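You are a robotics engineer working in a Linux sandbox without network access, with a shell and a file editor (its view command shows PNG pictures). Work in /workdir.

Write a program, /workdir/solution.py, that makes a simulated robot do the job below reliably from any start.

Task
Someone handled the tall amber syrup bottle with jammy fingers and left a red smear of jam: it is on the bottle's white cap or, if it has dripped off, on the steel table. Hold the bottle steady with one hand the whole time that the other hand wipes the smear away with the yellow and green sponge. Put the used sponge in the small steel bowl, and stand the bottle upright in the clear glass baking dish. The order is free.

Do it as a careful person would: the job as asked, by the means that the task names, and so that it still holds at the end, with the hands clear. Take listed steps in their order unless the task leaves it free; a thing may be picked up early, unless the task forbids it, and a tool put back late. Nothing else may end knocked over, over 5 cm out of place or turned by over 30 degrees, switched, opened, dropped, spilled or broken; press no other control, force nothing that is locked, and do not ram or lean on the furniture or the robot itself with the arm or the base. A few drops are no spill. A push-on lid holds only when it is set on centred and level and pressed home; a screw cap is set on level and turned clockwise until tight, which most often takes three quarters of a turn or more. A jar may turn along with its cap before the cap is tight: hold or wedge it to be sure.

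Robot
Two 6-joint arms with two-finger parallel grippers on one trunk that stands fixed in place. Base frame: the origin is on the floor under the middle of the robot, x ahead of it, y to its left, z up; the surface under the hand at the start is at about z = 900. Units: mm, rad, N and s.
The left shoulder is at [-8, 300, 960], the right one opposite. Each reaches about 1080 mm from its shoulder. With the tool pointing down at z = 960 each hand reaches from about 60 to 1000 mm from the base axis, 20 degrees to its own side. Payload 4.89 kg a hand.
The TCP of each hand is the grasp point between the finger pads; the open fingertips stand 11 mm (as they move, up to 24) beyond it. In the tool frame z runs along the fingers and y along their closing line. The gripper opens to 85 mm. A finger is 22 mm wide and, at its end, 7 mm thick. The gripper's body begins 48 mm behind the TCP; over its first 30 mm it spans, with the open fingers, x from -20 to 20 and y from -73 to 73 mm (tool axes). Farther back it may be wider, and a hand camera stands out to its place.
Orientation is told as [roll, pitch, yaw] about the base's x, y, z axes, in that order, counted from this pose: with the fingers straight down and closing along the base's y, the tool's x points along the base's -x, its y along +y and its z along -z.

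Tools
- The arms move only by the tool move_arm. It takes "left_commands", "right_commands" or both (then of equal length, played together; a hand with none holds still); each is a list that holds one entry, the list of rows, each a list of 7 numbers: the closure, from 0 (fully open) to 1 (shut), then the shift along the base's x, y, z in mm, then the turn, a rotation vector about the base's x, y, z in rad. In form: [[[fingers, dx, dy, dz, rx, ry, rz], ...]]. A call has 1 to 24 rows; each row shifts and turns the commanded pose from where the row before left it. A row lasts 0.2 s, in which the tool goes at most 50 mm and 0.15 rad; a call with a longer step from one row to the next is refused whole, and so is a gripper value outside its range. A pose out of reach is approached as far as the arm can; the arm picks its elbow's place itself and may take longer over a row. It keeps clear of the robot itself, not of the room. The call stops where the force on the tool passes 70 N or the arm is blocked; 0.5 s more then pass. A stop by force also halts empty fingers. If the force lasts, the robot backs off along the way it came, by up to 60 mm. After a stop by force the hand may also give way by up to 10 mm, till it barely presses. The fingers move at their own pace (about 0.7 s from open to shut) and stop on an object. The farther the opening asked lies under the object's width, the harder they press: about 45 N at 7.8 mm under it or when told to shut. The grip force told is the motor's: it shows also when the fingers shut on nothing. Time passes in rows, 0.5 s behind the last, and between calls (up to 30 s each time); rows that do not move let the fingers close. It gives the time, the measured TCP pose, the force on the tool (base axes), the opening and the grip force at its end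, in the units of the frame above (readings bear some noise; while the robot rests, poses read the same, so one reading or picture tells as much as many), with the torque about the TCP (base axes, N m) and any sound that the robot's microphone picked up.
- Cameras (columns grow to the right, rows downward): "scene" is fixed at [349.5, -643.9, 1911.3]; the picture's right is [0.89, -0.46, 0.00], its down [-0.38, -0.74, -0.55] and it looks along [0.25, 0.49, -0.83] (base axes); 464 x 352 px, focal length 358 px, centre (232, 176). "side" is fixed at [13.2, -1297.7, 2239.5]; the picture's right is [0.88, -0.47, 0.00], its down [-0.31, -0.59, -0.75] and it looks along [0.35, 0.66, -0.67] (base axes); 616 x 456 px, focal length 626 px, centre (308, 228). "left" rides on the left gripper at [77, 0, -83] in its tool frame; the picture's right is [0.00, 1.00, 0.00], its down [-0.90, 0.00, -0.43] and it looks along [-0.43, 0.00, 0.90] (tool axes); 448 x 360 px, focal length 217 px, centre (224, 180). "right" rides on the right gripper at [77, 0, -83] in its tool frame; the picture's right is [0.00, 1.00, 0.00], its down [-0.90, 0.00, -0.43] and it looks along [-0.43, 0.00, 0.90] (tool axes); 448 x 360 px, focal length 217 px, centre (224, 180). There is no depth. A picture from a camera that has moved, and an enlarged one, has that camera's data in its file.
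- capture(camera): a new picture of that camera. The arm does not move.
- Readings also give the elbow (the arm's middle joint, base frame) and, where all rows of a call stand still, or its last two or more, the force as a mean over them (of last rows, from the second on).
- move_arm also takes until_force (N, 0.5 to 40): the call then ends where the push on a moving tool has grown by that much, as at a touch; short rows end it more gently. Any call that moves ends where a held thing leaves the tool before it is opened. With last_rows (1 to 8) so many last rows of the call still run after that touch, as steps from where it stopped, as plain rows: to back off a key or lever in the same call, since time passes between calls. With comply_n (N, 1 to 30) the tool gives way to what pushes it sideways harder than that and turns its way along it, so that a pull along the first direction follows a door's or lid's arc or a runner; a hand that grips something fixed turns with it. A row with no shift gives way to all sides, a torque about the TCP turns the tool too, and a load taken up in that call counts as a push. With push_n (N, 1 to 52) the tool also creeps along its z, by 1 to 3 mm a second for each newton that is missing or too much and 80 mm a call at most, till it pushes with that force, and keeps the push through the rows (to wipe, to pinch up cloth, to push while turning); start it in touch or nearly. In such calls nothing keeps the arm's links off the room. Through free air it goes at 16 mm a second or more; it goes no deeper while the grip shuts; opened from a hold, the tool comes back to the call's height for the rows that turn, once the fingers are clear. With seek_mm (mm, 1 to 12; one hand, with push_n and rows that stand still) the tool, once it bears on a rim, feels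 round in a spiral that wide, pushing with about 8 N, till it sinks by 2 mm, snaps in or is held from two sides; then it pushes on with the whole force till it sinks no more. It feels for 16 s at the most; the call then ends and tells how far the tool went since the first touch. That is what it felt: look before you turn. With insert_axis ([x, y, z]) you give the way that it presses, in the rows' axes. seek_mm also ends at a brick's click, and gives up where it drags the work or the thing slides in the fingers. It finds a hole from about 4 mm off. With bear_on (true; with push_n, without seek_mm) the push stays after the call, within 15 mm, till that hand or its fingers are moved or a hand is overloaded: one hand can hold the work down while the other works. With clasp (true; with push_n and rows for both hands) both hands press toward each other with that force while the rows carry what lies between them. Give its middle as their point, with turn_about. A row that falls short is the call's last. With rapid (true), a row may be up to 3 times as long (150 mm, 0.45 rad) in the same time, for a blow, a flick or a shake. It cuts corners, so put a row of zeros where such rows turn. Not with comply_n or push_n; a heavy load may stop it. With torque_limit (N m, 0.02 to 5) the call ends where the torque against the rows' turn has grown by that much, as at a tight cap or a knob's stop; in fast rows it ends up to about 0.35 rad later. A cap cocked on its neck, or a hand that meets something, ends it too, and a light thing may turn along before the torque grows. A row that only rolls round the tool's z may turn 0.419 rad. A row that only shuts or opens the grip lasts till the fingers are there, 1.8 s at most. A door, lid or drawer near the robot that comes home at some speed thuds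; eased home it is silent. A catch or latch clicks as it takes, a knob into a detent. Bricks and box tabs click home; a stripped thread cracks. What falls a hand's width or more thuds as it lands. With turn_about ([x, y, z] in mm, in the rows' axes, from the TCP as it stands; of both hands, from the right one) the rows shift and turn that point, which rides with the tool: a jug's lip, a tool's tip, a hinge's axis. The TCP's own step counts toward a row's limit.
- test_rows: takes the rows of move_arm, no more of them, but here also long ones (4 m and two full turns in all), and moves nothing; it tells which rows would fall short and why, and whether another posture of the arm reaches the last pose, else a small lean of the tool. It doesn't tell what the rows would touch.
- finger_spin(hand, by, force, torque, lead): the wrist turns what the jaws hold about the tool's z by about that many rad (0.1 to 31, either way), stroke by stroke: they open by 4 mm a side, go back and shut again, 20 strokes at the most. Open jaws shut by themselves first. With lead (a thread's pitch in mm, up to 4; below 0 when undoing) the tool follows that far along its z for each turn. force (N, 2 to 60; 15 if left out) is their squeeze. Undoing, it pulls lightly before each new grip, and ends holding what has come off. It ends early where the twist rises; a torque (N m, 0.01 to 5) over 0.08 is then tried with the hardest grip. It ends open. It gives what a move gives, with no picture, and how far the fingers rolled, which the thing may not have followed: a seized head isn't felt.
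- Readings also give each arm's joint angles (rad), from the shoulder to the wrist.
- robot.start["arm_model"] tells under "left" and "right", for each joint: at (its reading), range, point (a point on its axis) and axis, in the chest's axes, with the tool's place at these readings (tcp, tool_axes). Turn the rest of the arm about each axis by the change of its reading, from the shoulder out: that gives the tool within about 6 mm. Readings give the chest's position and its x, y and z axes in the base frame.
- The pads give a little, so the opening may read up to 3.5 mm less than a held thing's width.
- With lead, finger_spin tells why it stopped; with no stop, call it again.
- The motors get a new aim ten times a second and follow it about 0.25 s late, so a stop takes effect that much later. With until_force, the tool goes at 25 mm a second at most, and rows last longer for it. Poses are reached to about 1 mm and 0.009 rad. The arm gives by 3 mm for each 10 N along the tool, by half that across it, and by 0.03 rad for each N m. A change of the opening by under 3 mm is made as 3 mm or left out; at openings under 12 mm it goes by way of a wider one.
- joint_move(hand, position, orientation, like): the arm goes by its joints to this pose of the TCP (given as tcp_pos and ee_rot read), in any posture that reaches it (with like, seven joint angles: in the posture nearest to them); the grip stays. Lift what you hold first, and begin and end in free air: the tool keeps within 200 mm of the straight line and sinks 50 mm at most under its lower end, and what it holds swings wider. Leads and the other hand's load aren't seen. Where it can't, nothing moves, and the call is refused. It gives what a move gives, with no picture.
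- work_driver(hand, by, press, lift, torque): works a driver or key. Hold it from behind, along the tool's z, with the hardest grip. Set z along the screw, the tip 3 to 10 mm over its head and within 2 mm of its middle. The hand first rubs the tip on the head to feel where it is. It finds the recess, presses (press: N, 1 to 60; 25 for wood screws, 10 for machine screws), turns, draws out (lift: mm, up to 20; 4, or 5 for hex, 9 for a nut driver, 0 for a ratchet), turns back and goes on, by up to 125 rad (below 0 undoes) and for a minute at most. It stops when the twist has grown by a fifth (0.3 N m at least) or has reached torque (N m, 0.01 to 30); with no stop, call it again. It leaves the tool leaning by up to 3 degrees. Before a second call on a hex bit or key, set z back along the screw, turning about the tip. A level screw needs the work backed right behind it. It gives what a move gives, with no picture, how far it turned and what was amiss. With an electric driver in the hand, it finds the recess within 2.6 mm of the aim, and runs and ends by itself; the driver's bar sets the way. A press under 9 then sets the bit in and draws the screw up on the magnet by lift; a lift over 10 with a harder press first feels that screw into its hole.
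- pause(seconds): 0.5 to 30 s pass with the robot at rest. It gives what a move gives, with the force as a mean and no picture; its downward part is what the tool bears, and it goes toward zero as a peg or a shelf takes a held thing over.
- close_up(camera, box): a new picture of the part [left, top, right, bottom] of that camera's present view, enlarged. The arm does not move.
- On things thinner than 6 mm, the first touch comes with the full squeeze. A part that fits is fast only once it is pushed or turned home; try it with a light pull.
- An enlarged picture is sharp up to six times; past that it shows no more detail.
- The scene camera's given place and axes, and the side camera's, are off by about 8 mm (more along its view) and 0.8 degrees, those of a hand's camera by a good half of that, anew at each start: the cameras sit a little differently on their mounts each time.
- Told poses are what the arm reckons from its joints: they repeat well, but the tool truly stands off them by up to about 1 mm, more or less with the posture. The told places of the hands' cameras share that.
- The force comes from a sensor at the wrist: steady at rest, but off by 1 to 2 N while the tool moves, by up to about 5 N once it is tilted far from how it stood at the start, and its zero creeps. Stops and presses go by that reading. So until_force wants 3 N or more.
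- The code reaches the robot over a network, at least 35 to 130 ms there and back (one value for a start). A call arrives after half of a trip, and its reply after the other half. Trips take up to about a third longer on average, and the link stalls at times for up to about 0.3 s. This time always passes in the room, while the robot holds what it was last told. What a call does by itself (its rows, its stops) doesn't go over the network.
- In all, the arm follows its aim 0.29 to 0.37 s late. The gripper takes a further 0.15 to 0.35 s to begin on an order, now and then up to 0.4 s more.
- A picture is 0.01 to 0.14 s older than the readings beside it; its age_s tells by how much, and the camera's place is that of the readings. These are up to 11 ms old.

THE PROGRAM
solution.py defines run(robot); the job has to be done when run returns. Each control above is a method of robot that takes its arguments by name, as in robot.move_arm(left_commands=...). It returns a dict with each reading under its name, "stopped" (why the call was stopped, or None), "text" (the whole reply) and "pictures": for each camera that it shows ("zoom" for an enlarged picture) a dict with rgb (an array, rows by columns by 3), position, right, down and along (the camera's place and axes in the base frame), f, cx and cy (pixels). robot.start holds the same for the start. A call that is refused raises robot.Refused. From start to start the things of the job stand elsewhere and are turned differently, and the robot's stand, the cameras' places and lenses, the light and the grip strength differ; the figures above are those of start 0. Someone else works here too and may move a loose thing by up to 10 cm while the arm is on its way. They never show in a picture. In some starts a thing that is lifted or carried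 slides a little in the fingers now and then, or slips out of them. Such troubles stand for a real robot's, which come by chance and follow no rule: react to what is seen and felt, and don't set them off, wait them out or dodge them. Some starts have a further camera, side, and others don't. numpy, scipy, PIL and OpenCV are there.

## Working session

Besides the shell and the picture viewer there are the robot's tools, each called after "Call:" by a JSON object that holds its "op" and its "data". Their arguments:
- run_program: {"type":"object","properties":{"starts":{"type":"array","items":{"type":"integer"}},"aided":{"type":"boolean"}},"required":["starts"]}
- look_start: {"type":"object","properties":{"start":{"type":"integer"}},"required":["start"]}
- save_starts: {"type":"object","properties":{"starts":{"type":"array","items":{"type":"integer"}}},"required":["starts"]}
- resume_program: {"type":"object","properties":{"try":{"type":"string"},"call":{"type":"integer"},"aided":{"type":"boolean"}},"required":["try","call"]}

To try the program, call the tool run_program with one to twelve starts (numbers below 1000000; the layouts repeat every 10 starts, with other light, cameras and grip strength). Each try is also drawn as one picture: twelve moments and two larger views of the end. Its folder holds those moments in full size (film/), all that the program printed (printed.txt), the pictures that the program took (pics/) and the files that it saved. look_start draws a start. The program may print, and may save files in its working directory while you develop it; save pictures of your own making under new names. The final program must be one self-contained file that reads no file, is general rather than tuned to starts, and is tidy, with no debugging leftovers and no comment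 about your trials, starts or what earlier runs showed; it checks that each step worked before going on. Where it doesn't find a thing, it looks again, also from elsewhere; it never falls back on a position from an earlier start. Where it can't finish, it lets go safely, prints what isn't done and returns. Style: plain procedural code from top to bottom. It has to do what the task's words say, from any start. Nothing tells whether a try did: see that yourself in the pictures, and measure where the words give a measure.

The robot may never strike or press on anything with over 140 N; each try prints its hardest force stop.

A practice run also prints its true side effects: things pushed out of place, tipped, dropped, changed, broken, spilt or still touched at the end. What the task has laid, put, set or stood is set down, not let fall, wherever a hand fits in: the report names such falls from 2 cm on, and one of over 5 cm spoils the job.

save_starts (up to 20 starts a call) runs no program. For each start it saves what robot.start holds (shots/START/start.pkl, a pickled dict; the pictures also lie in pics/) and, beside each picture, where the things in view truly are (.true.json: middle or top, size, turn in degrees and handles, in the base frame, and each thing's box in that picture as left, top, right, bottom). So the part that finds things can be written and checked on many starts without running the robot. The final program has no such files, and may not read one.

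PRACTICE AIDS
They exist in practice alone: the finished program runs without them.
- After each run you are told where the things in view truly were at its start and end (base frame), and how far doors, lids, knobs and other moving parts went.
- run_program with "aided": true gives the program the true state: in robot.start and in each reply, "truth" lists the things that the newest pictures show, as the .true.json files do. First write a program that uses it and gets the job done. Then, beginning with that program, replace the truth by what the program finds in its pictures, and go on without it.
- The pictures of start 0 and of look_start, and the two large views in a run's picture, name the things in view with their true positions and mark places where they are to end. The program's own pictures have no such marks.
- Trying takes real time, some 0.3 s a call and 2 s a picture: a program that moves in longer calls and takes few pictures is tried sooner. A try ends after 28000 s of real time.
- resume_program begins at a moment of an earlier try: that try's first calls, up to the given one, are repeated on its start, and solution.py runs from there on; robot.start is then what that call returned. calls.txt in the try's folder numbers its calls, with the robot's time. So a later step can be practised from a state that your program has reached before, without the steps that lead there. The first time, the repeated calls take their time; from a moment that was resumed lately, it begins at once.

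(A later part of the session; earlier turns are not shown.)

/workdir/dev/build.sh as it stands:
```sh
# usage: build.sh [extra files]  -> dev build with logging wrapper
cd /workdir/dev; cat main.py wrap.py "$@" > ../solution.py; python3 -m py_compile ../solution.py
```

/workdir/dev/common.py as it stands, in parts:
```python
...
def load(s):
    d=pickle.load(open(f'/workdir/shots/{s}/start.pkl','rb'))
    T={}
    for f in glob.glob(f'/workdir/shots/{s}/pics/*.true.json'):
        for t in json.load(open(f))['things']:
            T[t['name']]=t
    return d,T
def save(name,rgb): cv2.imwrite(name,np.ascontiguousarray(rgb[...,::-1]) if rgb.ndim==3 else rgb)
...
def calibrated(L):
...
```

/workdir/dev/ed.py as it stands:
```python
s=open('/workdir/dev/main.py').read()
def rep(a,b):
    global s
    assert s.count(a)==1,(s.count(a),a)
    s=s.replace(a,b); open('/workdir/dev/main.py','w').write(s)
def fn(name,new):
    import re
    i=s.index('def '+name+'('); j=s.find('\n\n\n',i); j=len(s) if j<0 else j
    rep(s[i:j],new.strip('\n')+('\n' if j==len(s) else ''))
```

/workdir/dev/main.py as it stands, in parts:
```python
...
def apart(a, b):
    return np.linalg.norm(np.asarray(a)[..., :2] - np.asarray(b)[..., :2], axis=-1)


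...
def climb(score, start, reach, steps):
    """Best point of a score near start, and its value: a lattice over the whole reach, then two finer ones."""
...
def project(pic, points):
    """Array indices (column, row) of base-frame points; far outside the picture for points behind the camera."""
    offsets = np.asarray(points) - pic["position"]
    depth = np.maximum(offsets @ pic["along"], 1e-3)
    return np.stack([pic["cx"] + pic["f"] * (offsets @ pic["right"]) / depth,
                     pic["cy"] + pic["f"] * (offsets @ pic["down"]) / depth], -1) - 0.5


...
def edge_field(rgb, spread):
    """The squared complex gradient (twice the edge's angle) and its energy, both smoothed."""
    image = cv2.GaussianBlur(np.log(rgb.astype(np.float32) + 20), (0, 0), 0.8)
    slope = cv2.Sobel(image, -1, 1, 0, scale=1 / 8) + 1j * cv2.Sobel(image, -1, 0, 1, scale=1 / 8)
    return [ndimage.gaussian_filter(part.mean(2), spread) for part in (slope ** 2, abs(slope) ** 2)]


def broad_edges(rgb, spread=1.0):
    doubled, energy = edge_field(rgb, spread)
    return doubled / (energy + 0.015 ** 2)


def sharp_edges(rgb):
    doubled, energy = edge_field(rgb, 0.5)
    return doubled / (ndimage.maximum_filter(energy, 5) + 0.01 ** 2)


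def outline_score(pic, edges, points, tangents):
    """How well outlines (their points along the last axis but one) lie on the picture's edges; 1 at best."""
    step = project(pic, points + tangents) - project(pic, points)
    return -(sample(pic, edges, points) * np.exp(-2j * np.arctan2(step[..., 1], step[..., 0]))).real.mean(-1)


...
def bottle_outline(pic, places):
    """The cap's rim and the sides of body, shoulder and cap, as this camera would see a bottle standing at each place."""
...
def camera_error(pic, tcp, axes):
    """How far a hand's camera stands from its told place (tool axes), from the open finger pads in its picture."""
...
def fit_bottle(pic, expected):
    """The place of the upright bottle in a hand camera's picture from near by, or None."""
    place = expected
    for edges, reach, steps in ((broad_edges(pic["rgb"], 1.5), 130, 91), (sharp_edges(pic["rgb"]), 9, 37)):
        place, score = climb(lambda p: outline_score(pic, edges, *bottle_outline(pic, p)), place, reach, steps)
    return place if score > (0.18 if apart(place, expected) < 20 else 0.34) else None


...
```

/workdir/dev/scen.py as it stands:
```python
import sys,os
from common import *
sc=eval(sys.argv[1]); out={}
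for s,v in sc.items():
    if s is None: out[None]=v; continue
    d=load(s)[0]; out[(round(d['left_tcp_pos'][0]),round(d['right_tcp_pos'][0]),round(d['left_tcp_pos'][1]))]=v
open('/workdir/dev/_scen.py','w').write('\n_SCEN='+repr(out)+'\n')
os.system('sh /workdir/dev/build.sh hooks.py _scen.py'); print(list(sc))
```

View /workdir/dev/o.png

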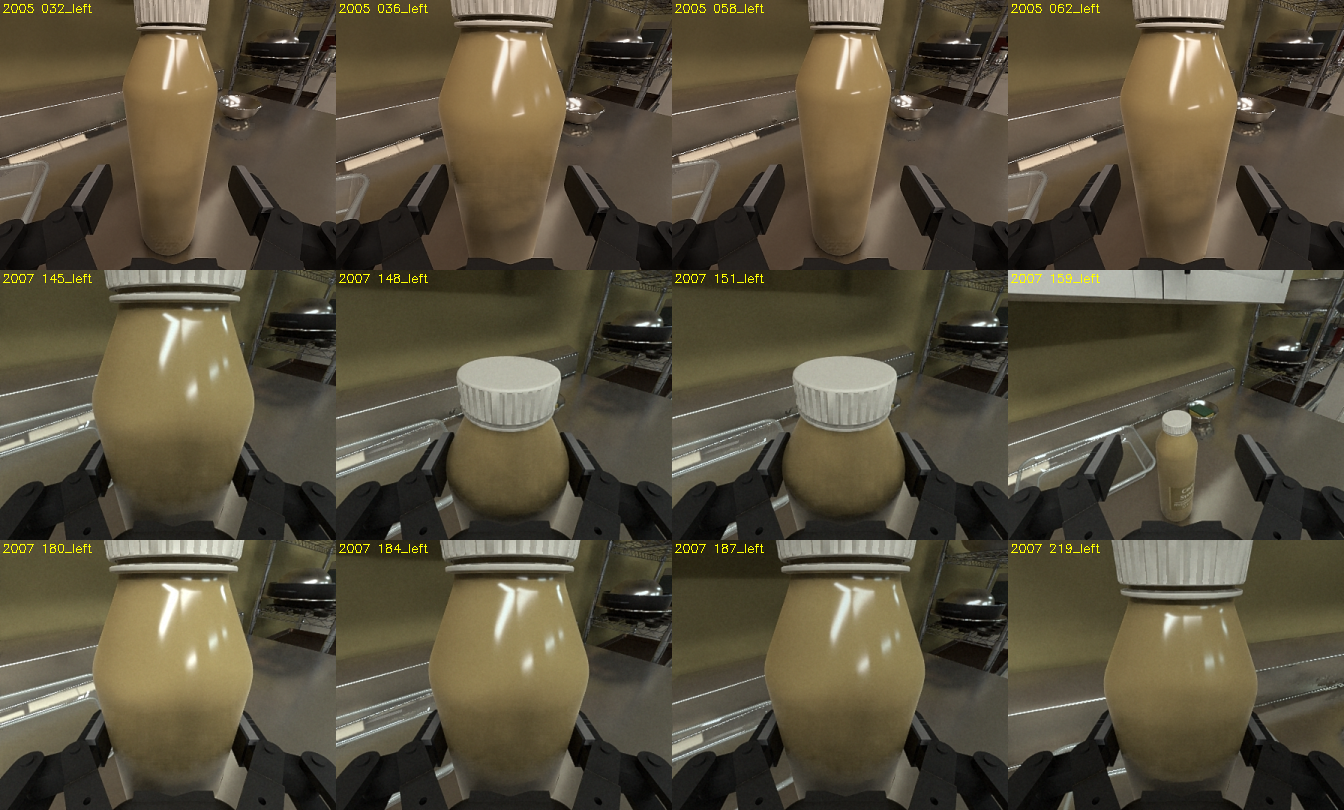

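```bash
cd /workdir/dev && cat > un.py <<'E'
from common import *
from main import *
import json,os
from PIL import Image
def lp(f):
    d={k:(np.array(v) if isinstance(v,list) else v) for k,v in json.load(open(f.replace('.png','.json'))).items()}
    d['rgb']=np.array(Image.open(f).convert('RGB')); return d
def pose(p):
    a=np.arctan2(0.43,0.90); C=np.array([[0,1,0],[-np.cos(a),0,-np.sin(a)],[-np.sin(a),0,np.cos(a)]]).T
    A=np.stack([p['right'],p['down'],p['along']],1)@C.T
    return p['position']-A@[77,0,-83],A
E
cat > t17.py <<'E'
from un import *
exp=np.array([537.,-18])
for n in '021 025 029 032 036 047 051 055 058 062'.split():
    p=lp(f'/workdir/runs/018_start2005/pics/{n}_left.png'); t,A=pose(p)
    e=camera_error(p,t,A); q=dict(p,position=p['position']+A@e)
    print(n,t.round(1),e.round(1),(fit_bottle(q,exp)-exp).round(1))
E
python3 t17.py
```

```text
021 [ 425.5   83.1 1250.1] [-0.3 -1.9  0.6] [0.6 2.1]
025 [ 426.3   84.4 1067.1] [-0.2 -1.9  0.8] [ 2.7 -3.3]
029 [ 462.2   49.2 1066.4] [-0.2 -1.9  0.9] [ 2.6 -3.1]
032 [ 487.3   26.3 1067. ] [-0.1 -1.9  0.9] [  6.9 -11. ]
036 [ 513.8   -2.2 1067.2] [-0.2 -1.9  0.6] [ 4.2 -3.3]
047 [ 425.6   83.9 1250.2] [-0.3 -1.9  0.6] [0.8 1.6]
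051 [ 426.8   83.7 1066.8] [-0.2 -1.9  0.9] [ 3.1 -3.4]
055 [ 461.4   48.7 1067.3] [-0.2 -1.9  0.9] [ 2.3 -3. ]
058 [ 488.2   26.2 1066.9] [-0.3 -1.9  0.6] [  7.6 -11.8]
062 [ 508.5    6.4 1067.2] [-0.2 -1.9  0.6] [ 2.7 -5.8]
```

```bash
cd /workdir/dev && cat common.py | head -60; cat > t18.py <<'E'
from un import *
from multiprocessing import Pool
B={1:(555,-13),2:(529,8),3:(607,4),4:(544,35),5:(537,-18),6:(489,-19),7:(540,50),8:(472,-5),9:(478,-14),0:(540,0)}
def one(r):
    s=int(r.split('start')[-1]); c=np.array(B[s%10],float); out=[]
    F=sorted(glob.glob(r+'/pics/*_left.png'))[3:8]
    for f in F:
        p=lp(f); t,A=pose(p); e=camera_error(p,t,A); q=dict(p,position=p['position']+A@e)
        h=A[:2,2]/np.linalg.norm(A[:2,2]); out.append((q,c,h,fit_bottle(q,c)))
    return r[-9:],out
if __name__=='__main__':
    R=Pool(2).map(one,sorted(glob.glob('/workdir/runs/01[58]_*')+glob.glob('/workdir/runs/009_*')))
    pickle.dump(R,open('ap.pkl','wb'))
    for r,o in R:
        print(r,' | '.join('%5.1f %5.1f'%((f-c)@h,(f-c)@[-h[1],h[0]]) for q,c,h,f in o))
E
time python3 t18.py
```

```text
import pickle, json, glob, numpy as np, cv2
def load(s):
    d=pickle.load(open(f'/workdir/shots/{s}/start.pkl','rb'))
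    T={}
    for f in glob.glob(f'/workdir/shots/{s}/pics/*.true.json'):
        for t in json.load(open(f))['things']:
            T[t['name']]=t
    return d,T
def save(name,rgb): cv2.imwrite(name,np.ascontiguousarray(rgb[...,::-1]) if rgb.ndim==3 else rgb)
def grid(ims,nc):
    h=max(i.shape[0] for i in ims); w=max(i.shape[1] for i in ims)
    nr=(len(ims)+nc-1)//nc
    o=np.zeros((nr*h,nc*w,3),np.uint8)
    for k,i in enumerate(ims):
        if i.ndim==2: i=np.dstack([i]*3)
        o[k//nc*h:k//nc*h+i.shape[0],k%nc*w:k%nc*w+i.shape[1]]=i
    return o
def ray(p,u,v):
    d=np.array(p['along'])+np.array(p['right'])*(u-p['cx'])/p['f']+np.array(p['down'])*(v-p['cy'])/p['f']
    return d/np.linalg.norm(d)
def proj(p,X):
    d=np.asarray(X,float)-p['position']
    z=d@p['along']
    return np.stack([p['cx']+p['f']*(d@p['right'])/z,p['cy']+p['f']*(d@p['down'])/z],-1)
def onz(p,u,v,z):
    d=ray(p,u,v); return p['position']+d*(z-p['position'][2])/d[2]
def tri(obs):
    A=np.zeros((3,3));b=np.zeros(3)
    for p,u,v in obs:
        d=ray(p,u,v);M=np.eye(3)-np.outer(d,d);A+=M;b+=M@p['position']
    X=np.linalg.solve(A,b)
    return X.round(0),[np.round(proj(p,X)-[u,v],1) for p,u,v in obs]
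def ortho(p,z,x0=100,x1=1100,y0=-800,y1=800,res=2):
    xs=np.arange(x1,x0,-res);ys=np.arange(y1,y0,-res)
    Y,X=np.meshgrid(ys,xs)
    uv=proj(p,np.stack([X,Y,np.full_like(X,z,dtype=float)],-1)).astype(np.float32)-0.5
    return cv2.remap(p['rgb'],uv[...,0],uv[...,1],cv2.INTER_LINEAR)
import os
ALL=sorted(int(s) for s in os.listdir('/workdir/shots'))
OFF={0:0,1:0,2:0,3:50,4:0,5:0,6:-50,7:0,8:-50,9:-50}
from scipy.spatial.transform import Rotation
def rot(st,h): return Rotation.from_euler('xyz',st[h+'_ee_rot']).as_matrix()@np.diag([-1.,1,-1])
def logs(pat='006_*'):
    for r in sorted(glob.glob('/workdir/runs/'+pat),key=lambda r:int(r.split('start')[-1])):
        yield int(r.split('start')[-1]),pickle.load(open(r+'/log.pkl','rb'))
np.set_printoptions(linewidth=200,precision=1,suppress=True)
def calibrated(L):
    import see
    E={};out=[]
    for e in L:
        if e[0]=='survey' and e[1] in('left','right'): E[e[1]]=see.camera_error(e[2],np.array(e[4][e[1]+'_tcp_pos']),rot(e[4],e[1]))
    for e in L:
        p=dict(e[2],on_hand=e[1] in E,tag=e[0],cam=e[1],T=e[3],st=e[4])
        if p['on_hand']: p['position']=p['position']+rot(e[4],e[1])@E[e[1]]
        out.append(p)
    return outTraceback (most recent call last):
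  File "/workdir/dev/t18.py", line 15, in <module>
    print(r,' | '.join('%5.1f %5.1f'%((f-c)@h,(f-c)@[-h[1],h[0]]) for q,c,h,f in o))
            ~~~~~~~~~~^^^^^^^^^^^^^^^^^^^^^^^^^^^^^^^^^^^^^^^^^^^^^^^^^^^^^^^^^^^^^
  File "/workdir/dev/t18.py", line 15, in <genexpr>
    print(r,' | '.join('%5.1f %5.1f'%((f-c)@h,(f-c)@[-h[1],h[0]]) for q,c,h,f in o))
                                       ~^~
TypeError: unsupported operand type(s) for -: 'NoneType' and 'float'

real	1m28.853s
user	2m34.460s
sys	0m12.583s
```

```bash
cd /workdir/dev && python3 - <<'E'
from un import *
R=pickle.load(open('ap.pkl','rb'))
for r,o in R:
    print(r,' | '.join('    None   ' if f is None else '%5.1f %5.1f'%((f-c)@h,(f-c)@[-h[1],h[0]]) for q,c,h,f in o))
E
```

```text
9_start11  -1.4  -1.7 |   0.5  -0.0 |  -0.4  -0.3 |     None    |     None   
9_start13  -1.4   0.9 |  -0.9   1.6 |  -0.9   1.7 |     None    |     None   
9_start14  -0.2   1.0 |  -2.8   0.7 |  -0.2   0.5 |  15.1   0.2 |     None   
9_start15   0.1  -3.2 |  -1.9  -2.3 |   0.0  -1.3 |     None    |     None   
9_start16   0.4  -1.0 |   1.1  -1.2 |   0.6  -0.8 |  17.0  -1.5 |  15.1  -3.7
9_start18  -2.5   0.0 |  -1.8  -0.6 |  -1.3   0.0 |  17.6   0.4 |     None   
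9_start20   1.7   0.3 |  -2.6  -0.1 |   0.1  -0.4 |     None    |     None   
09_start9  -2.1  -0.5 |  -0.0  -0.5 |   1.3  -0.1 |  16.8  -0.4 |     None   
_start101   3.3  -0.3 |  -3.0   0.8 |  -0.8   0.2 |  -0.1  -0.0 |   0.5  -0.2
_start102  -0.8  -0.7 |  -0.2   1.4 |   1.2   1.2 |   1.1   0.7 |   1.4   0.7
_start103  -2.8  -1.9 |  -1.4  -2.8 |   0.3  -2.1 |  -0.5  -2.1 |  -0.5  -1.7
_start104   0.3  -0.5 |  -1.2   0.9 |  -3.1   1.0 |  -0.2   0.6 |  -0.0   0.4
_start105   3.2   0.4 |  -0.6   0.1 |   0.7   0.0 |  -0.8  -0.2 |   4.7   1.1
_start106  -0.4   1.0 |  -1.0   0.2 |  -1.1   0.3 |  -0.9   0.1 |   2.3   1.1
_start107   0.6   1.8 |   3.2  -0.5 |   3.1  -1.1 |   1.9  -0.9 |   1.7  -1.4
_start108   0.7  -0.2 |  -0.1  -0.2 |   0.5  -0.3 |  -0.2  -0.3 |   4.4   1.1
_start109  -1.9   0.1 |  -0.2  -0.7 |   0.2  -0.3 |  -0.7  -0.5 |  -1.6  -0.2
_start110   0.6   0.5 |  -0.8  -0.2 |  -0.4  -0.3 |  -0.0  -0.2 |   0.1  -0.1
_start117   0.6  -0.8 |   0.5   1.0 |   3.6   0.7 |   2.6   0.2 |   0.4   0.6
_start119   1.6   0.2 |  -1.3  -0.3 |  -0.3  -0.7 |  -1.2   0.0 |  -0.7  -0.2
start2001   0.4  -1.4 |  -2.2  -1.9 |  -0.9  -1.5 |  -1.0  -1.0 |   0.6  -0.8
start2002   1.3   2.2 |  -0.4   1.3 |   0.9   1.1 |   1.5   0.8 |   0.9   0.6
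start2003  -1.1  -0.8 |  -2.4  -0.5 |  -0.4  -0.2 |   0.3  -0.1 |   0.5   0.0
start2004   3.6  -0.4 |  -3.4  -0.6 |  -2.6  -0.8 |  -0.9  -1.1 |  -0.7  -0.8
start2005  -1.0   2.0 |   4.2  -0.6 |   4.0  -0.6 |  12.5  -3.5 |   5.3   0.4
start2006  -1.5  -1.8 |  -1.0  -1.3 |  -2.3  -1.5 |  -1.0  -0.9 |  -0.8  -0.8
start2007  -1.9   0.6 |   1.0   0.4 |  -1.4   0.8 |  -0.1   0.3 |  -0.4   0.6
start2008   0.0   0.7 |  -3.3   1.3 |  -1.0   1.1 |  -1.0   1.0 |   0.1   0.7
start2009   0.0  -0.4 |   0.3   0.5 |   0.8   0.5 |   1.3   0.9 |   1.6   1.1
start2010  -2.3   0.8 |  -0.6   0.2 |  -0.3   0.2 |   0.1   0.4 |   0.2   0.3
start2011   0.4  -3.0 |  -5.5  -2.4 |  -2.8  -1.8 |  -0.8  -1.6 |  -1.2  -1.5
start2012  -2.3  -1.2 |  -1.0  -1.0 |  -1.7  -0.8 |  -1.4  -0.3 |  -0.4  -0.4
```

```bash
cd /workdir/dev && python3 - <<'E'
from un import *
R=dict(pickle.load(open('ap.pkl','rb')))
ims=[]
for r,k in (('start2005',3),('start2001',3)):
    q,c,h,f=R[r][k]
    im=cv2.resize(q['rgb'],None,fx=3,fy=3,interpolation=cv2.INTER_CUBIC)
    e=sharp_edges(q['rgb']); E=cv2.resize((np.clip(abs(e),0,1)*255).astype(np.uint8),None,fx=3,fy=3,interpolation=cv2.INTER_CUBIC); E=np.dstack([E]*3)
    for pl,col in ((f,(255,0,0)),(R[r][2][3],(0,255,255))):
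        print(r,outline_score(q,e,*bottle_outline(q,pl[None])).round(3)*100)
        for u in project(q,bottle_outline(q,pl[None])[0][0]):
            for i in (im,E): cv2.circle(i,tuple(np.round(u*3+1).astype(int).tolist()),2,col,-1)
    ims+=[im[:,450:930],E[:,450:930]]
save('o.png',np.hstack(ims[:3]))
E
```

```text
start2005 [31.2]
start2005 [23.1]
start2001 [36.2]
start2001 [27.8]
```

View /workdir/dev/o.png

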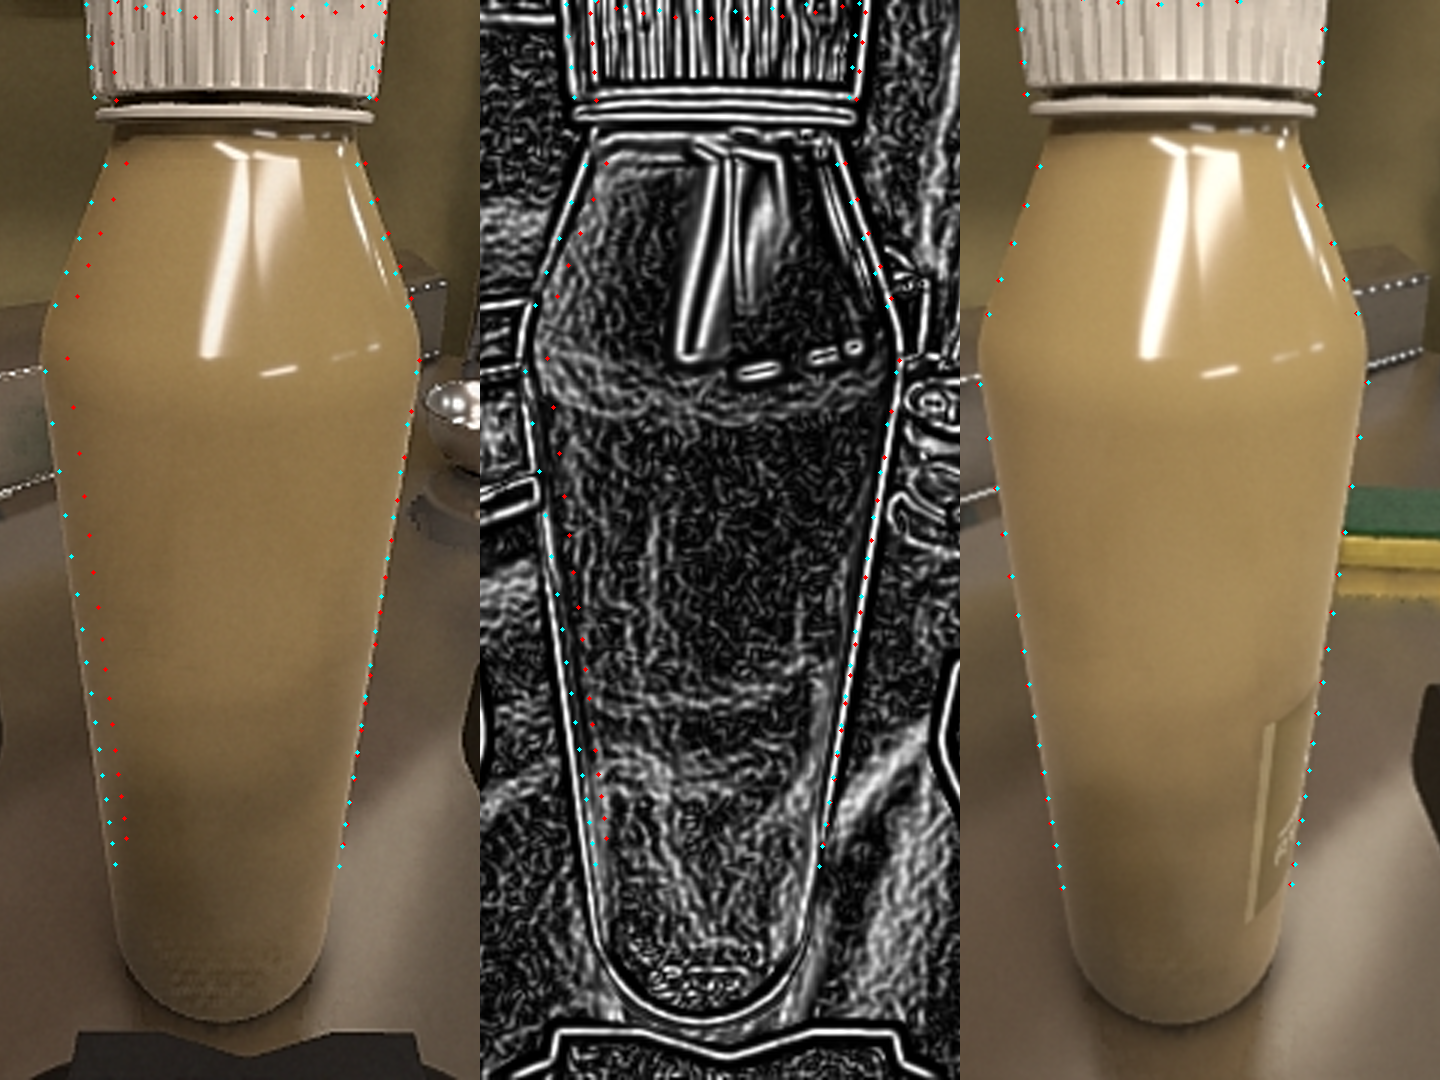

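```bash
cd /workdir/dev && cat > t19.py <<'E'
from un import *
from multiprocessing import Pool
R=pickle.load(open('ap.pkl','rb'))
D=[(r,k,*x) for r,o in R for k,x in enumerate(o) if not ('9_start' in r and k>2)]
order=np.r_[20:45,0:20,45:70]
def both(pic,edges,p):
    P,T=bottle_outline(pic,p)
    s=outline_score(pic,edges,P[:,order].reshape(len(p),2,-1,3),T[:,order].reshape(len(p),2,-1,3))
    return np.sqrt(np.maximum(s,0).prod(1))
def plain(pic,edges,p): return outline_score(pic,edges,*bottle_outline(pic,p))
def fit(pic,place,sc,second):
    for edges, reach, steps in ((broad_edges(pic["rgb"], 1.5), 130, 91), (second(pic["rgb"]), 9, 37)):
        place, score = climb(lambda p: sc(pic, edges, p), place, reach, steps)
    return place,score
def one(i):
    r,k,q,c,h,f=D[i]; rng=np.random.default_rng(i); out=[]
    for stress in (0,1):
        p=q
        if stress:
            Rm=Rotation.from_rotvec(rng.normal(0,0.006,3)).as_matrix()
            p=dict(q,rgb=np.clip(q['rgb']*rng.uniform(.65,1.35)*rng.uniform(.9,1.1,3)+rng.normal(0,1.5,q['rgb'].shape),0,255).astype(np.uint8),**{a:Rm@q[a] for a in('right','down','along')})
        st=c+rng.normal(0,4,2)
        for name,sc,sec in (('plain',plain,sharp_edges),('both',both,sharp_edges),('bothbroad',both,broad_edges)):
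            x,s=fit(p,st,sc,sec); out.append((name,stress,k,r,(x-c)@h,(x-c)@[-h[1],h[0]],s))
    return out
O=sum(Pool(2).map(one,range(len(D))),[])
pickle.dump(O,open('ap_o.pkl','wb'))
for name in('plain','both','bothbroad'):
  for st in (0,1):
    for k in range(5):
        A=np.array([o[4:] for o in O if o[:3]==(name,st,k)])
        print(name,st,k,'along rms %.1f max %.1f | lat rms %.2f max %.1f | score min %.2f med %.2f'%(np.sqrt((A[:,0]**2).mean()),abs(A[:,0]).max(),np.sqrt((A[:,1]**2).mean()),abs(A[:,1]).max(),A[:,2].min(),np.median(A[:,2])))
E
time python3 t19.py
```

```text
plain 0 0 along rms 1.7 max 3.6 | lat rms 1.29 max 3.2 | score min 0.45 med 0.56
plain 0 1 along rms 2.1 max 5.6 | lat rms 1.13 max 2.8 | score min 0.35 med 0.44
plain 0 2 along rms 1.6 max 4.0 | lat rms 0.94 max 2.1 | score min 0.29 med 0.40
plain 0 3 along rms 2.7 max 12.5 | lat rms 1.07 max 3.5 | score min 0.28 med 0.36
plain 0 4 along rms 1.9 max 5.3 | lat rms 0.83 max 1.7 | score min 0.26 med 0.33
plain 1 0 along rms 2.8 max 7.6 | lat rms 2.33 max 6.5 | score min 0.43 med 0.56
plain 1 1 along rms 3.5 max 8.9 | lat rms 1.77 max 4.0 | score min 0.28 med 0.39
plain 1 2 along rms 1.9 max 4.9 | lat rms 1.51 max 3.1 | score min 0.25 med 0.39
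plain 1 3 along rms 3.1 max 14.0 | lat rms 1.56 max 4.5 | score min 0.23 med 0.35
plain 1 4 along rms 3.5 max 8.8 | lat rms 1.49 max 4.5 | score min 0.22 med 0.32
both 0 0 along rms 1.7 max 3.6 | lat rms 1.29 max 3.2 | score min 0.45 med 0.56
both 0 1 along rms 2.1 max 5.6 | lat rms 1.13 max 2.8 | score min 0.35 med 0.44
both 0 2 along rms 1.5 max 3.9 | lat rms 0.94 max 2.1 | score min 0.28 med 0.40
both 0 3 along rms 2.8 max 12.5 | lat rms 1.06 max 3.5 | score min 0.28 med 0.36
both 0 4 along rms 2.5 max 7.6 | lat rms 0.87 max 1.7 | score min 0.26 med 0.33
both 1 0 along rms 2.7 max 7.6 | lat rms 2.33 max 6.5 | score min 0.43 med 0.55
both 1 1 along rms 3.4 max 8.9 | lat rms 1.77 max 4.0 | score min 0.27 med 0.39
both 1 2 along rms 1.9 max 4.9 | lat rms 1.51 max 3.1 | score min 0.25 med 0.39
both 1 3 along rms 1.3 max 2.8 | lat rms 1.29 max 2.5 | score min 0.21 med 0.34
both 1 4 along rms 2.8 max 7.2 | lat rms 1.33 max 3.0 | score min 0.22 med 0.32
bothbroad 0 0 along rms 2.2 max 5.7 | lat rms 1.56 max 4.2 | score min 0.76 med 0.81
bothbroad 0 1 along rms 4.1 max 9.6 | lat rms 1.19 max 2.8 | score min 0.52 med 0.64
bothbroad 0 2 along rms 3.0 max 6.7 | lat rms 0.90 max 2.3 | score min 0.46 med 0.57
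bothbroad 0 3 along rms 2.4 max 4.8 | lat rms 0.85 max 2.4 | score min 0.48 med 0.53
bothbroad 0 4 along rms 2.0 max 5.3 | lat rms 0.71 max 1.7 | score min 0.47 med 0.52
bothbroad 1 0 along rms 3.1 max 9.2 | lat rms 2.61 max 7.5 | score min 0.73 med 0.80
bothbroad 1 1 along rms 4.7 max 11.3 | lat rms 1.84 max 4.2 | score min 0.46 med 0.63
bothbroad 1 2 along rms 2.9 max 6.2 | lat rms 1.53 max 3.0 | score min 0.44 med 0.57
bothbroad 1 3 along rms 2.1 max 5.0 | lat rms 1.32 max 2.4 | score min 0.42 med 0.54
bothbroad 1 4 along rms 2.3 max 5.6 | lat rms 1.17 max 2.8 | score min 0.40 med 0.51
real	2m51.214s
user	5m3.001s
sys	0m24.314s
```

```bash
cd /workdir/dev && cat > t20.py <<'E'
from un import *
from multiprocessing import Pool
R=pickle.load(open('ap.pkl','rb'))
D=[(r,k,*x) for r,o in R for k,x in enumerate(o) if not ('9_start' in r and k>2)]
def plain(pic,edges,p): return outline_score(pic,edges,*bottle_outline(pic,p))
def one(i):
    r,k,q,c,h,f=D[i]; rng=np.random.default_rng(i); out=[]
    for stress in (0,1,1):
        p=q
        if stress:
            Rm=Rotation.from_rotvec(rng.normal(0,0.006,3)).as_matrix()
            p=dict(q,rgb=np.clip(q['rgb']*rng.uniform(.65,1.35)*rng.uniform(.9,1.1,3)+rng.normal(0,1.5,q['rgb'].shape),0,255).astype(np.uint8),**{a:Rm@q[a] for a in('right','down','along')})
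        st=c+rng.normal(0,4,2)
        B15,B1,S=broad_edges(p['rgb'],1.5),broad_edges(p['rgb']),sharp_edges(p['rgb'])
        d,e=edge_field(p['rgb'],1.5); W=d/(ndimage.maximum_filter(e,9)+0.012**2)
        x0,s0=climb(lambda x:plain(p,B15,x),st,130,91)
        n0,ns=climb(lambda x:plain(p,B15,x)*(apart(x,c)>45),st,130,91)
        out.append(('first',stress,k,r,(x0-c)@h,(x0-c)@[-h[1],h[0]],s0,ns))
        for name,E in (('sharp',S),('broad',B1),('mix',(B1+S)/2),('wide',W)):
            x,s=climb(lambda x:plain(p,E,x),x0,9,37); _,ns=climb(lambda x:plain(p,E,x),n0,9,37)
            out.append((name,stress,k,r,(x-c)@h,(x-c)@[-h[1],h[0]],s,ns))
    return out
O=sum(Pool(2).map(one,range(len(D))),[])
pickle.dump(O,open('ap_o.pkl','wb'))
for name in('first','sharp','broad','mix','wide'):
  for st in (0,1):
    for k in range(5):
        A=np.array([o[4:] for o in O if o[:3]==(name,st,k)])
        print(name,st,k,'along mean %.1f rms %.1f max %.1f | lat rms %.2f max %.1f | score min %.2f med %.2f | neg med %.2f max %.2f'%(A[:,0].mean(),np.sqrt((A[:,0]**2).mean()),abs(A[:,0]).max(),np.sqrt((A[:,1]**2).mean()),abs(A[:,1]).max(),A[:,2].min(),np.median(A[:,2]),np.median(A[:,3]),A[:,3].max()))
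E
time python3 t20.py
```

```text
first 0 0 along mean 1.2 rms 2.6 max 7.6 | lat rms 1.54 max 4.1 | score min 0.72 med 0.78 | neg med 0.37 max 0.47
first 0 1 along mean -0.6 rms 5.0 max 10.3 | lat rms 1.22 max 2.9 | score min 0.50 med 0.65 | neg med 0.35 max 0.49
first 0 2 along mean 2.1 rms 3.1 max 7.1 | lat rms 0.93 max 2.3 | score min 0.44 med 0.56 | neg med 0.32 max 0.43
first 0 3 along mean 2.2 rms 3.2 max 6.4 | lat rms 0.83 max 2.4 | score min 0.47 med 0.52 | neg med 0.33 max 0.42
first 0 4 along mean 1.8 rms 2.4 max 6.2 | lat rms 0.69 max 1.5 | score min 0.47 med 0.52 | neg med 0.30 max 0.37
first 1 0 along mean 1.4 rms 3.5 max 10.3 | lat rms 2.59 max 7.5 | score min 0.71 med 0.77 | neg med 0.37 max 0.48
first 1 1 along mean -0.1 rms 5.5 max 13.5 | lat rms 2.08 max 5.1 | score min 0.45 med 0.63 | neg med 0.36 max 0.62
first 1 2 along mean 2.5 rms 3.4 max 7.9 | lat rms 1.45 max 3.3 | score min 0.44 med 0.56 | neg med 0.32 max 0.42
first 1 3 along mean 2.3 rms 3.0 max 9.3 | lat rms 1.22 max 2.5 | score min 0.42 med 0.52 | neg med 0.32 max 0.43
first 1 4 along mean 2.1 rms 2.6 max 5.9 | lat rms 1.08 max 2.4 | score min 0.41 med 0.51 | neg med 0.30 max 0.38
sharp 0 0 along mean -0.2 rms 1.7 max 3.6 | lat rms 1.29 max 3.2 | score min 0.45 med 0.56 | neg med 0.25 max 0.31
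sharp 0 1 along mean -0.9 rms 2.1 max 5.6 | lat rms 1.13 max 2.8 | score min 0.35 med 0.44 | neg med 0.22 max 0.28
sharp 0 2 along mean -0.1 rms 1.6 max 4.0 | lat rms 0.94 max 2.1 | score min 0.29 med 0.40 | neg med 0.23 max 0.30
sharp 0 3 along mean 0.4 rms 2.7 max 12.5 | lat rms 1.07 max 3.5 | score min 0.28 med 0.36 | neg med 0.23 max 0.28
sharp 0 4 along mean 0.8 rms 1.9 max 5.3 | lat rms 0.83 max 1.7 | score min 0.26 med 0.33 | neg med 0.21 max 0.25
sharp 1 0 along mean -0.1 rms 2.9 max 7.6 | lat rms 2.29 max 6.5 | score min 0.43 med 0.56 | neg med 0.24 max 0.31
sharp 1 1 along mean -0.4 rms 3.1 max 8.9 | lat rms 2.06 max 5.1 | score min 0.24 med 0.41 | neg med 0.21 max 0.35
sharp 1 2 along mean 0.4 rms 2.5 max 13.0 | lat rms 1.42 max 3.2 | score min 0.25 med 0.38 | neg med 0.22 max 0.28
sharp 1 3 along mean 1.8 rms 4.6 max 14.0 | lat rms 1.70 max 4.5 | score min 0.22 med 0.35 | neg med 0.22 max 0.27
sharp 1 4 along mean 1.3 rms 2.7 max 8.8 | lat rms 1.28 max 4.5 | score min 0.22 med 0.32 | neg med 0.18 max 0.25
broad 0 0 along mean 0.8 rms 2.2 max 5.7 | lat rms 1.56 max 4.2 | score min 0.76 med 0.81 | neg med 0.37 max 0.46
broad 0 1 along mean 0.6 rms 4.2 max 9.6 | lat rms 1.20 max 2.9 | score min 0.52 med 0.64 | neg med 0.37 max 0.50
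broad 0 2 along mean 2.1 rms 3.0 max 6.7 | lat rms 0.91 max 2.3 | score min 0.46 med 0.57 | neg med 0.33 max 0.44
broad 0 3 along mean 1.8 rms 2.4 max 4.8 | lat rms 0.84 max 2.4 | score min 0.48 med 0.53 | neg med 0.34 max 0.42
broad 0 4 along mean 1.4 rms 2.0 max 5.3 | lat rms 0.71 max 1.7 | score min 0.48 med 0.52 | neg med 0.31 max 0.37
broad 1 0 along mean 0.8 rms 3.2 max 9.3 | lat rms 2.56 max 7.4 | score min 0.73 med 0.80 | neg med 0.37 max 0.46
broad 1 1 along mean 0.7 rms 4.7 max 10.8 | lat rms 2.06 max 5.0 | score min 0.43 med 0.63 | neg med 0.37 max 0.63
broad 1 2 along mean 2.1 rms 2.9 max 6.2 | lat rms 1.44 max 3.2 | score min 0.44 med 0.57 | neg med 0.33 max 0.43
broad 1 3 along mean 1.8 rms 2.4 max 4.9 | lat rms 1.24 max 2.4 | score min 0.42 med 0.53 | neg med 0.33 max 0.43
broad 1 4 along mean 1.8 rms 2.4 max 5.6 | lat rms 1.06 max 2.8 | score min 0.40 med 0.52 | neg med 0.31 max 0.38
mix 0 0 along mean -0.0 rms 1.7 max 4.1 | lat rms 1.31 max 3.2 | score min 0.62 med 0.69 | neg med 0.30 max 0.36
mix 0 1 along mean -0.8 rms 2.1 max 4.8 | lat rms 1.12 max 2.8 | score min 0.43 med 0.54 | neg med 0.28 max 0.37
mix 0 2 along mean 0.2 rms 1.6 max 3.7 | lat rms 0.94 max 2.2 | score min 0.38 med 0.48 | neg med 0.28 max 0.36
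mix 0 3 along mean 0.4 rms 1.5 max 4.2 | lat rms 0.77 max 2.1 | score min 0.38 med 0.43 | neg med 0.28 max 0.33
mix 0 4 along mean 0.5 rms 1.3 max 4.1 | lat rms 0.74 max 1.7 | score min 0.36 med 0.42 | neg med 0.25 max 0.30
mix 1 0 along mean 0.0 rms 2.9 max 7.6 | lat rms 2.32 max 6.7 | score min 0.58 med 0.68 | neg med 0.30 max 0.36
mix 1 1 along mean -0.0 rms 2.9 max 9.7 | lat rms 2.04 max 4.9 | score min 0.33 med 0.52 | neg med 0.29 max 0.46
mix 1 2 along mean 0.5 rms 1.9 max 4.4 | lat rms 1.42 max 3.2 | score min 0.34 med 0.48 | neg med 0.27 max 0.35
mix 1 3 along mean 0.6 rms 1.4 max 4.1 | lat rms 1.24 max 2.6 | score min 0.30 med 0.43 | neg med 0.27 max 0.33
mix 1 4 along mean 1.0 rms 1.9 max 5.6 | lat rms 1.12 max 3.0 | score min 0.30 med 0.41 | neg med 0.24 max 0.30
wide 0 0 along mean 0.1 rms 1.7 max 4.2 | lat rms 1.35 max 3.3 | score min 0.48 med 0.56 | neg med 0.25 max 0.31
wide 0 1 along mean -0.1 rms 2.0 max 5.2 | lat rms 1.16 max 3.0 | score min 0.36 med 0.49 | neg med 0.23 max 0.30
wide 0 2 along mean 0.5 rms 1.6 max 4.1 | lat rms 0.95 max 2.2 | score min 0.33 med 0.45 | neg med 0.23 max 0.30
wide 0 3 along mean 0.3 rms 1.1 max 2.0 | lat rms 0.87 max 2.2 | score min 0.32 med 0.39 | neg med 0.23 max 0.28
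wide 0 4 along mean 0.3 rms 0.9 max 1.7 | lat rms 0.79 max 1.8 | score min 0.31 med 0.37 | neg med 0.21 max 0.26
wide 1 0 along mean 0.1 rms 2.9 max 7.2 | lat rms 2.36 max 6.7 | score min 0.45 med 0.55 | neg med 0.25 max 0.32
wide 1 1 along mean -0.3 rms 2.6 max 6.9 | lat rms 2.07 max 5.3 | score min 0.32 med 0.47 | neg med 0.23 max 0.38
wide 1 2 along mean 0.3 rms 1.4 max 3.9 | lat rms 1.42 max 3.3 | score min 0.30 med 0.43 | neg med 0.23 max 0.29
wide 1 3 along mean 0.2 rms 1.6 max 6.8 | lat rms 1.24 max 2.5 | score min 0.24 med 0.40 | neg med 0.22 max 0.28
wide 1 4 along mean 0.8 rms 1.6 max 4.7 | lat rms 1.13 max 2.8 | score min 0.22 med 0.37 | neg med 0.20 max 0.26
real	3m12.429s
user	5m54.001s
sys	0m18.562s
```

```bash
cd /workdir/dev && python3 - <<'E'
from ed import *
fn('fit_bottle','''
def fit_bottle(pic, expected):
    """The place of the upright bottle in a hand camera's picture from near by, or None."""
    place, rgb = expected, pic["rgb"]
    for edges, reach, steps in ((broad_edges(rgb, 1.5), 130, 91), ((broad_edges(rgb) + sharp_edges(rgb)) / 2, 9, 37)):
        place, score = climb(lambda p: outline_score(pic, edges, *bottle_outline(pic, p)), place, reach, steps)
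    return place if score > (0.25 if apart(place, expected) < 20 else 0.4) else None
''')
E
cat > t21.py <<'E'
from un import *
from multiprocessing import Pool
def one(r):
    out=[]
    for p in calibrated(pickle.load(open(r+'/log.pkl','rb'))):
        if p['cam']=='left' and p['tag'] in('stand_bottle','take_bottle') or p['tag']=='approach_bottle' and '/01' in r and '/015' not in r:
            c=np.array(p['T']['bottle']['centre']); f=fit_bottle(p,c[:2]+[3,-3]); out.append((p['tag'],999 if f is None else apart(f,c),r[-12:],c[2]))
    return out
O=sum(Pool(2).map(one,sorted(glob.glob('/workdir/runs/01[567]_*')+glob.glob('/workdir/runs/009_*'))),[])
for t in {o[0] for o in O}:
    A=sorted(o[1:] for o in O if o[0]==t); print(t,len(A),A[len(A)//2],A[-4:])
E
time python3 t21.py; for r in ../runs/01[67]_*; do echo $r $(head -1 $r/printed.txt); done
```

```text
stand_bottle 33 (np.float64(4.110503977709968), 's/009_start9', np.float64(1040.0)) [(np.float64(6.659461126590522), 's/016_start4', np.float64(1040.0)), (np.float64(6.930724444091082), '015_start102', np.float64(1040.0)), (np.float64(8.792830159631606), 's/017_start4', np.float64(1040.0)), (np.float64(9.161146860354524), '/009_start20', np.float64(1040.0))]
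take_bottle 7 (np.float64(2.5897986120719785), 's/017_start3', np.float64(1037.0)) [(np.float64(2.5897986120719785), 's/017_start3', np.float64(1037.0)), (np.float64(4.255791216474351), 's/017_start1', np.float64(1037.0)), (np.float64(5.632948583057477), 's/017_start0', np.float64(1037.0)), (np.float64(7.330906403081968), 's/017_start4', np.float64(1037.0))]
approach_bottle 132 (np.float64(1.32572417252555), 's/016_start2', np.float64(1040.0)) [(np.float64(4.365367332350124), 's/016_start4', np.float64(1037.0)), (np.float64(4.906355194284867), 's/017_start4', np.float64(1037.0)), (np.float64(5.740468598355011), 's/017_start0', np.float64(1037.0)), (np.float64(6.636879039859545), 's/017_start4', np.float64(1037.0))]
../runs/016_start0 scenario drop ['left', 'stand_bottle', 'carry_bottle', 4]
../runs/016_start1 scenario drop ['left', 'stand_bottle', 'carry_bottle', 5]
../runs/016_start2 scenario drop ['left', 'stand_bottle', 'carry_bottle', 5]
../runs/016_start3 scenario drop ['left', 'stand_bottle', 'carry_bottle', 6]
../runs/016_start4 scenario drop ['right', 'wipe_cap', 'travel', 5]
../runs/016_start5 scenario drop ['right', 'wipe_cap', 'scrub', 2]
../runs/017_start0 scenario shove [(540, -100), 'noside']
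../runs/017_start1 scenario shove [(650, -40)]
../runs/017_start3 scenario shove [(700, 30)]
../runs/017_start4 scenario shove [(480, -15)]
../runs/017_start7 scenario shove [(540, 150)]
../runs/017_start8 scenario shove [(415, 75)]
../runs/017_start9 scenario shove [(385, 20)]
real	1m35.200s
user	2m29.107s
sys	0m15.781s
```

```bash
cd /workdir/dev && for r in ../runs/01[034]_*; do echo $r $(head -1 $r/printed.txt); done; python3 scen.py "{0:('drop','left','stand_bottle','carry_bottle',4),1:('drop','left','stand_bottle','carry_bottle',5),2:('drop','left','stand_bottle','carry_bottle',5),3:('shove',(700,30)),4:('drop','right','wipe_cap','travel',5),5:('drop','right','wipe_cap','scrub',2),6:('table',(520,-110)),7:('shove',(540,150)),8:('table',(560,-40)),9:('early',{'bottle':(60,-60),'sponge':(70,-60),'bowl':(60,70)}),15:('none',),16:('none',)}"
```

```text
../runs/010_start0 scenario early [{'bottle': (-60, 70), 'sponge': (-70, 60), 'bowl': (60, 80), 'dish': (-50, 85)}]
../runs/010_start1 scenario early [{'bottle': (70, -70), 'sponge': (90, -30), 'bowl': (20, -98), 'dish': (30, -95)}, 'noside']
../runs/010_start3 scenario late [{'bottle': ((25, 25), 3), 'sponge': ((30, 25), 2), 'bowl': ((-30, 40), 1)}]
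../runs/010_start4 scenario drop ['right', 'wipe_cap', 'travel', 9]
../runs/010_start5 scenario drop ['right', 'wipe_cap', 'scrub', 2]
../runs/010_start6 scenario drop ['right', 'stow_sponge', 'travel', 3]
../runs/010_start7 scenario drop ['left', 'stand_bottle', 'carry_bottle', 7]
../runs/010_start8 scenario drop ['left', 'stand_bottle', 'carry_bottle', 4]
../runs/013_start0 scenario table [(545, -75)]
../runs/013_start1 scenario table [(480, 10)]
../runs/013_start3 scenario late [{'bowl': ((-30, 40), 1)}]
../runs/013_start4 scenario table [(560, 115)]
../runs/013_start5 scenario drop ['right', 'wipe_cap', 'scrub', 2]
../runs/013_start6 scenario table [(570, 0), 'noside']
../runs/014_start0 scenario specks [(470, -60)]
[0, 1, 2, 3, 4, 5, 6, 7, 8, 9, 15, 16]
```

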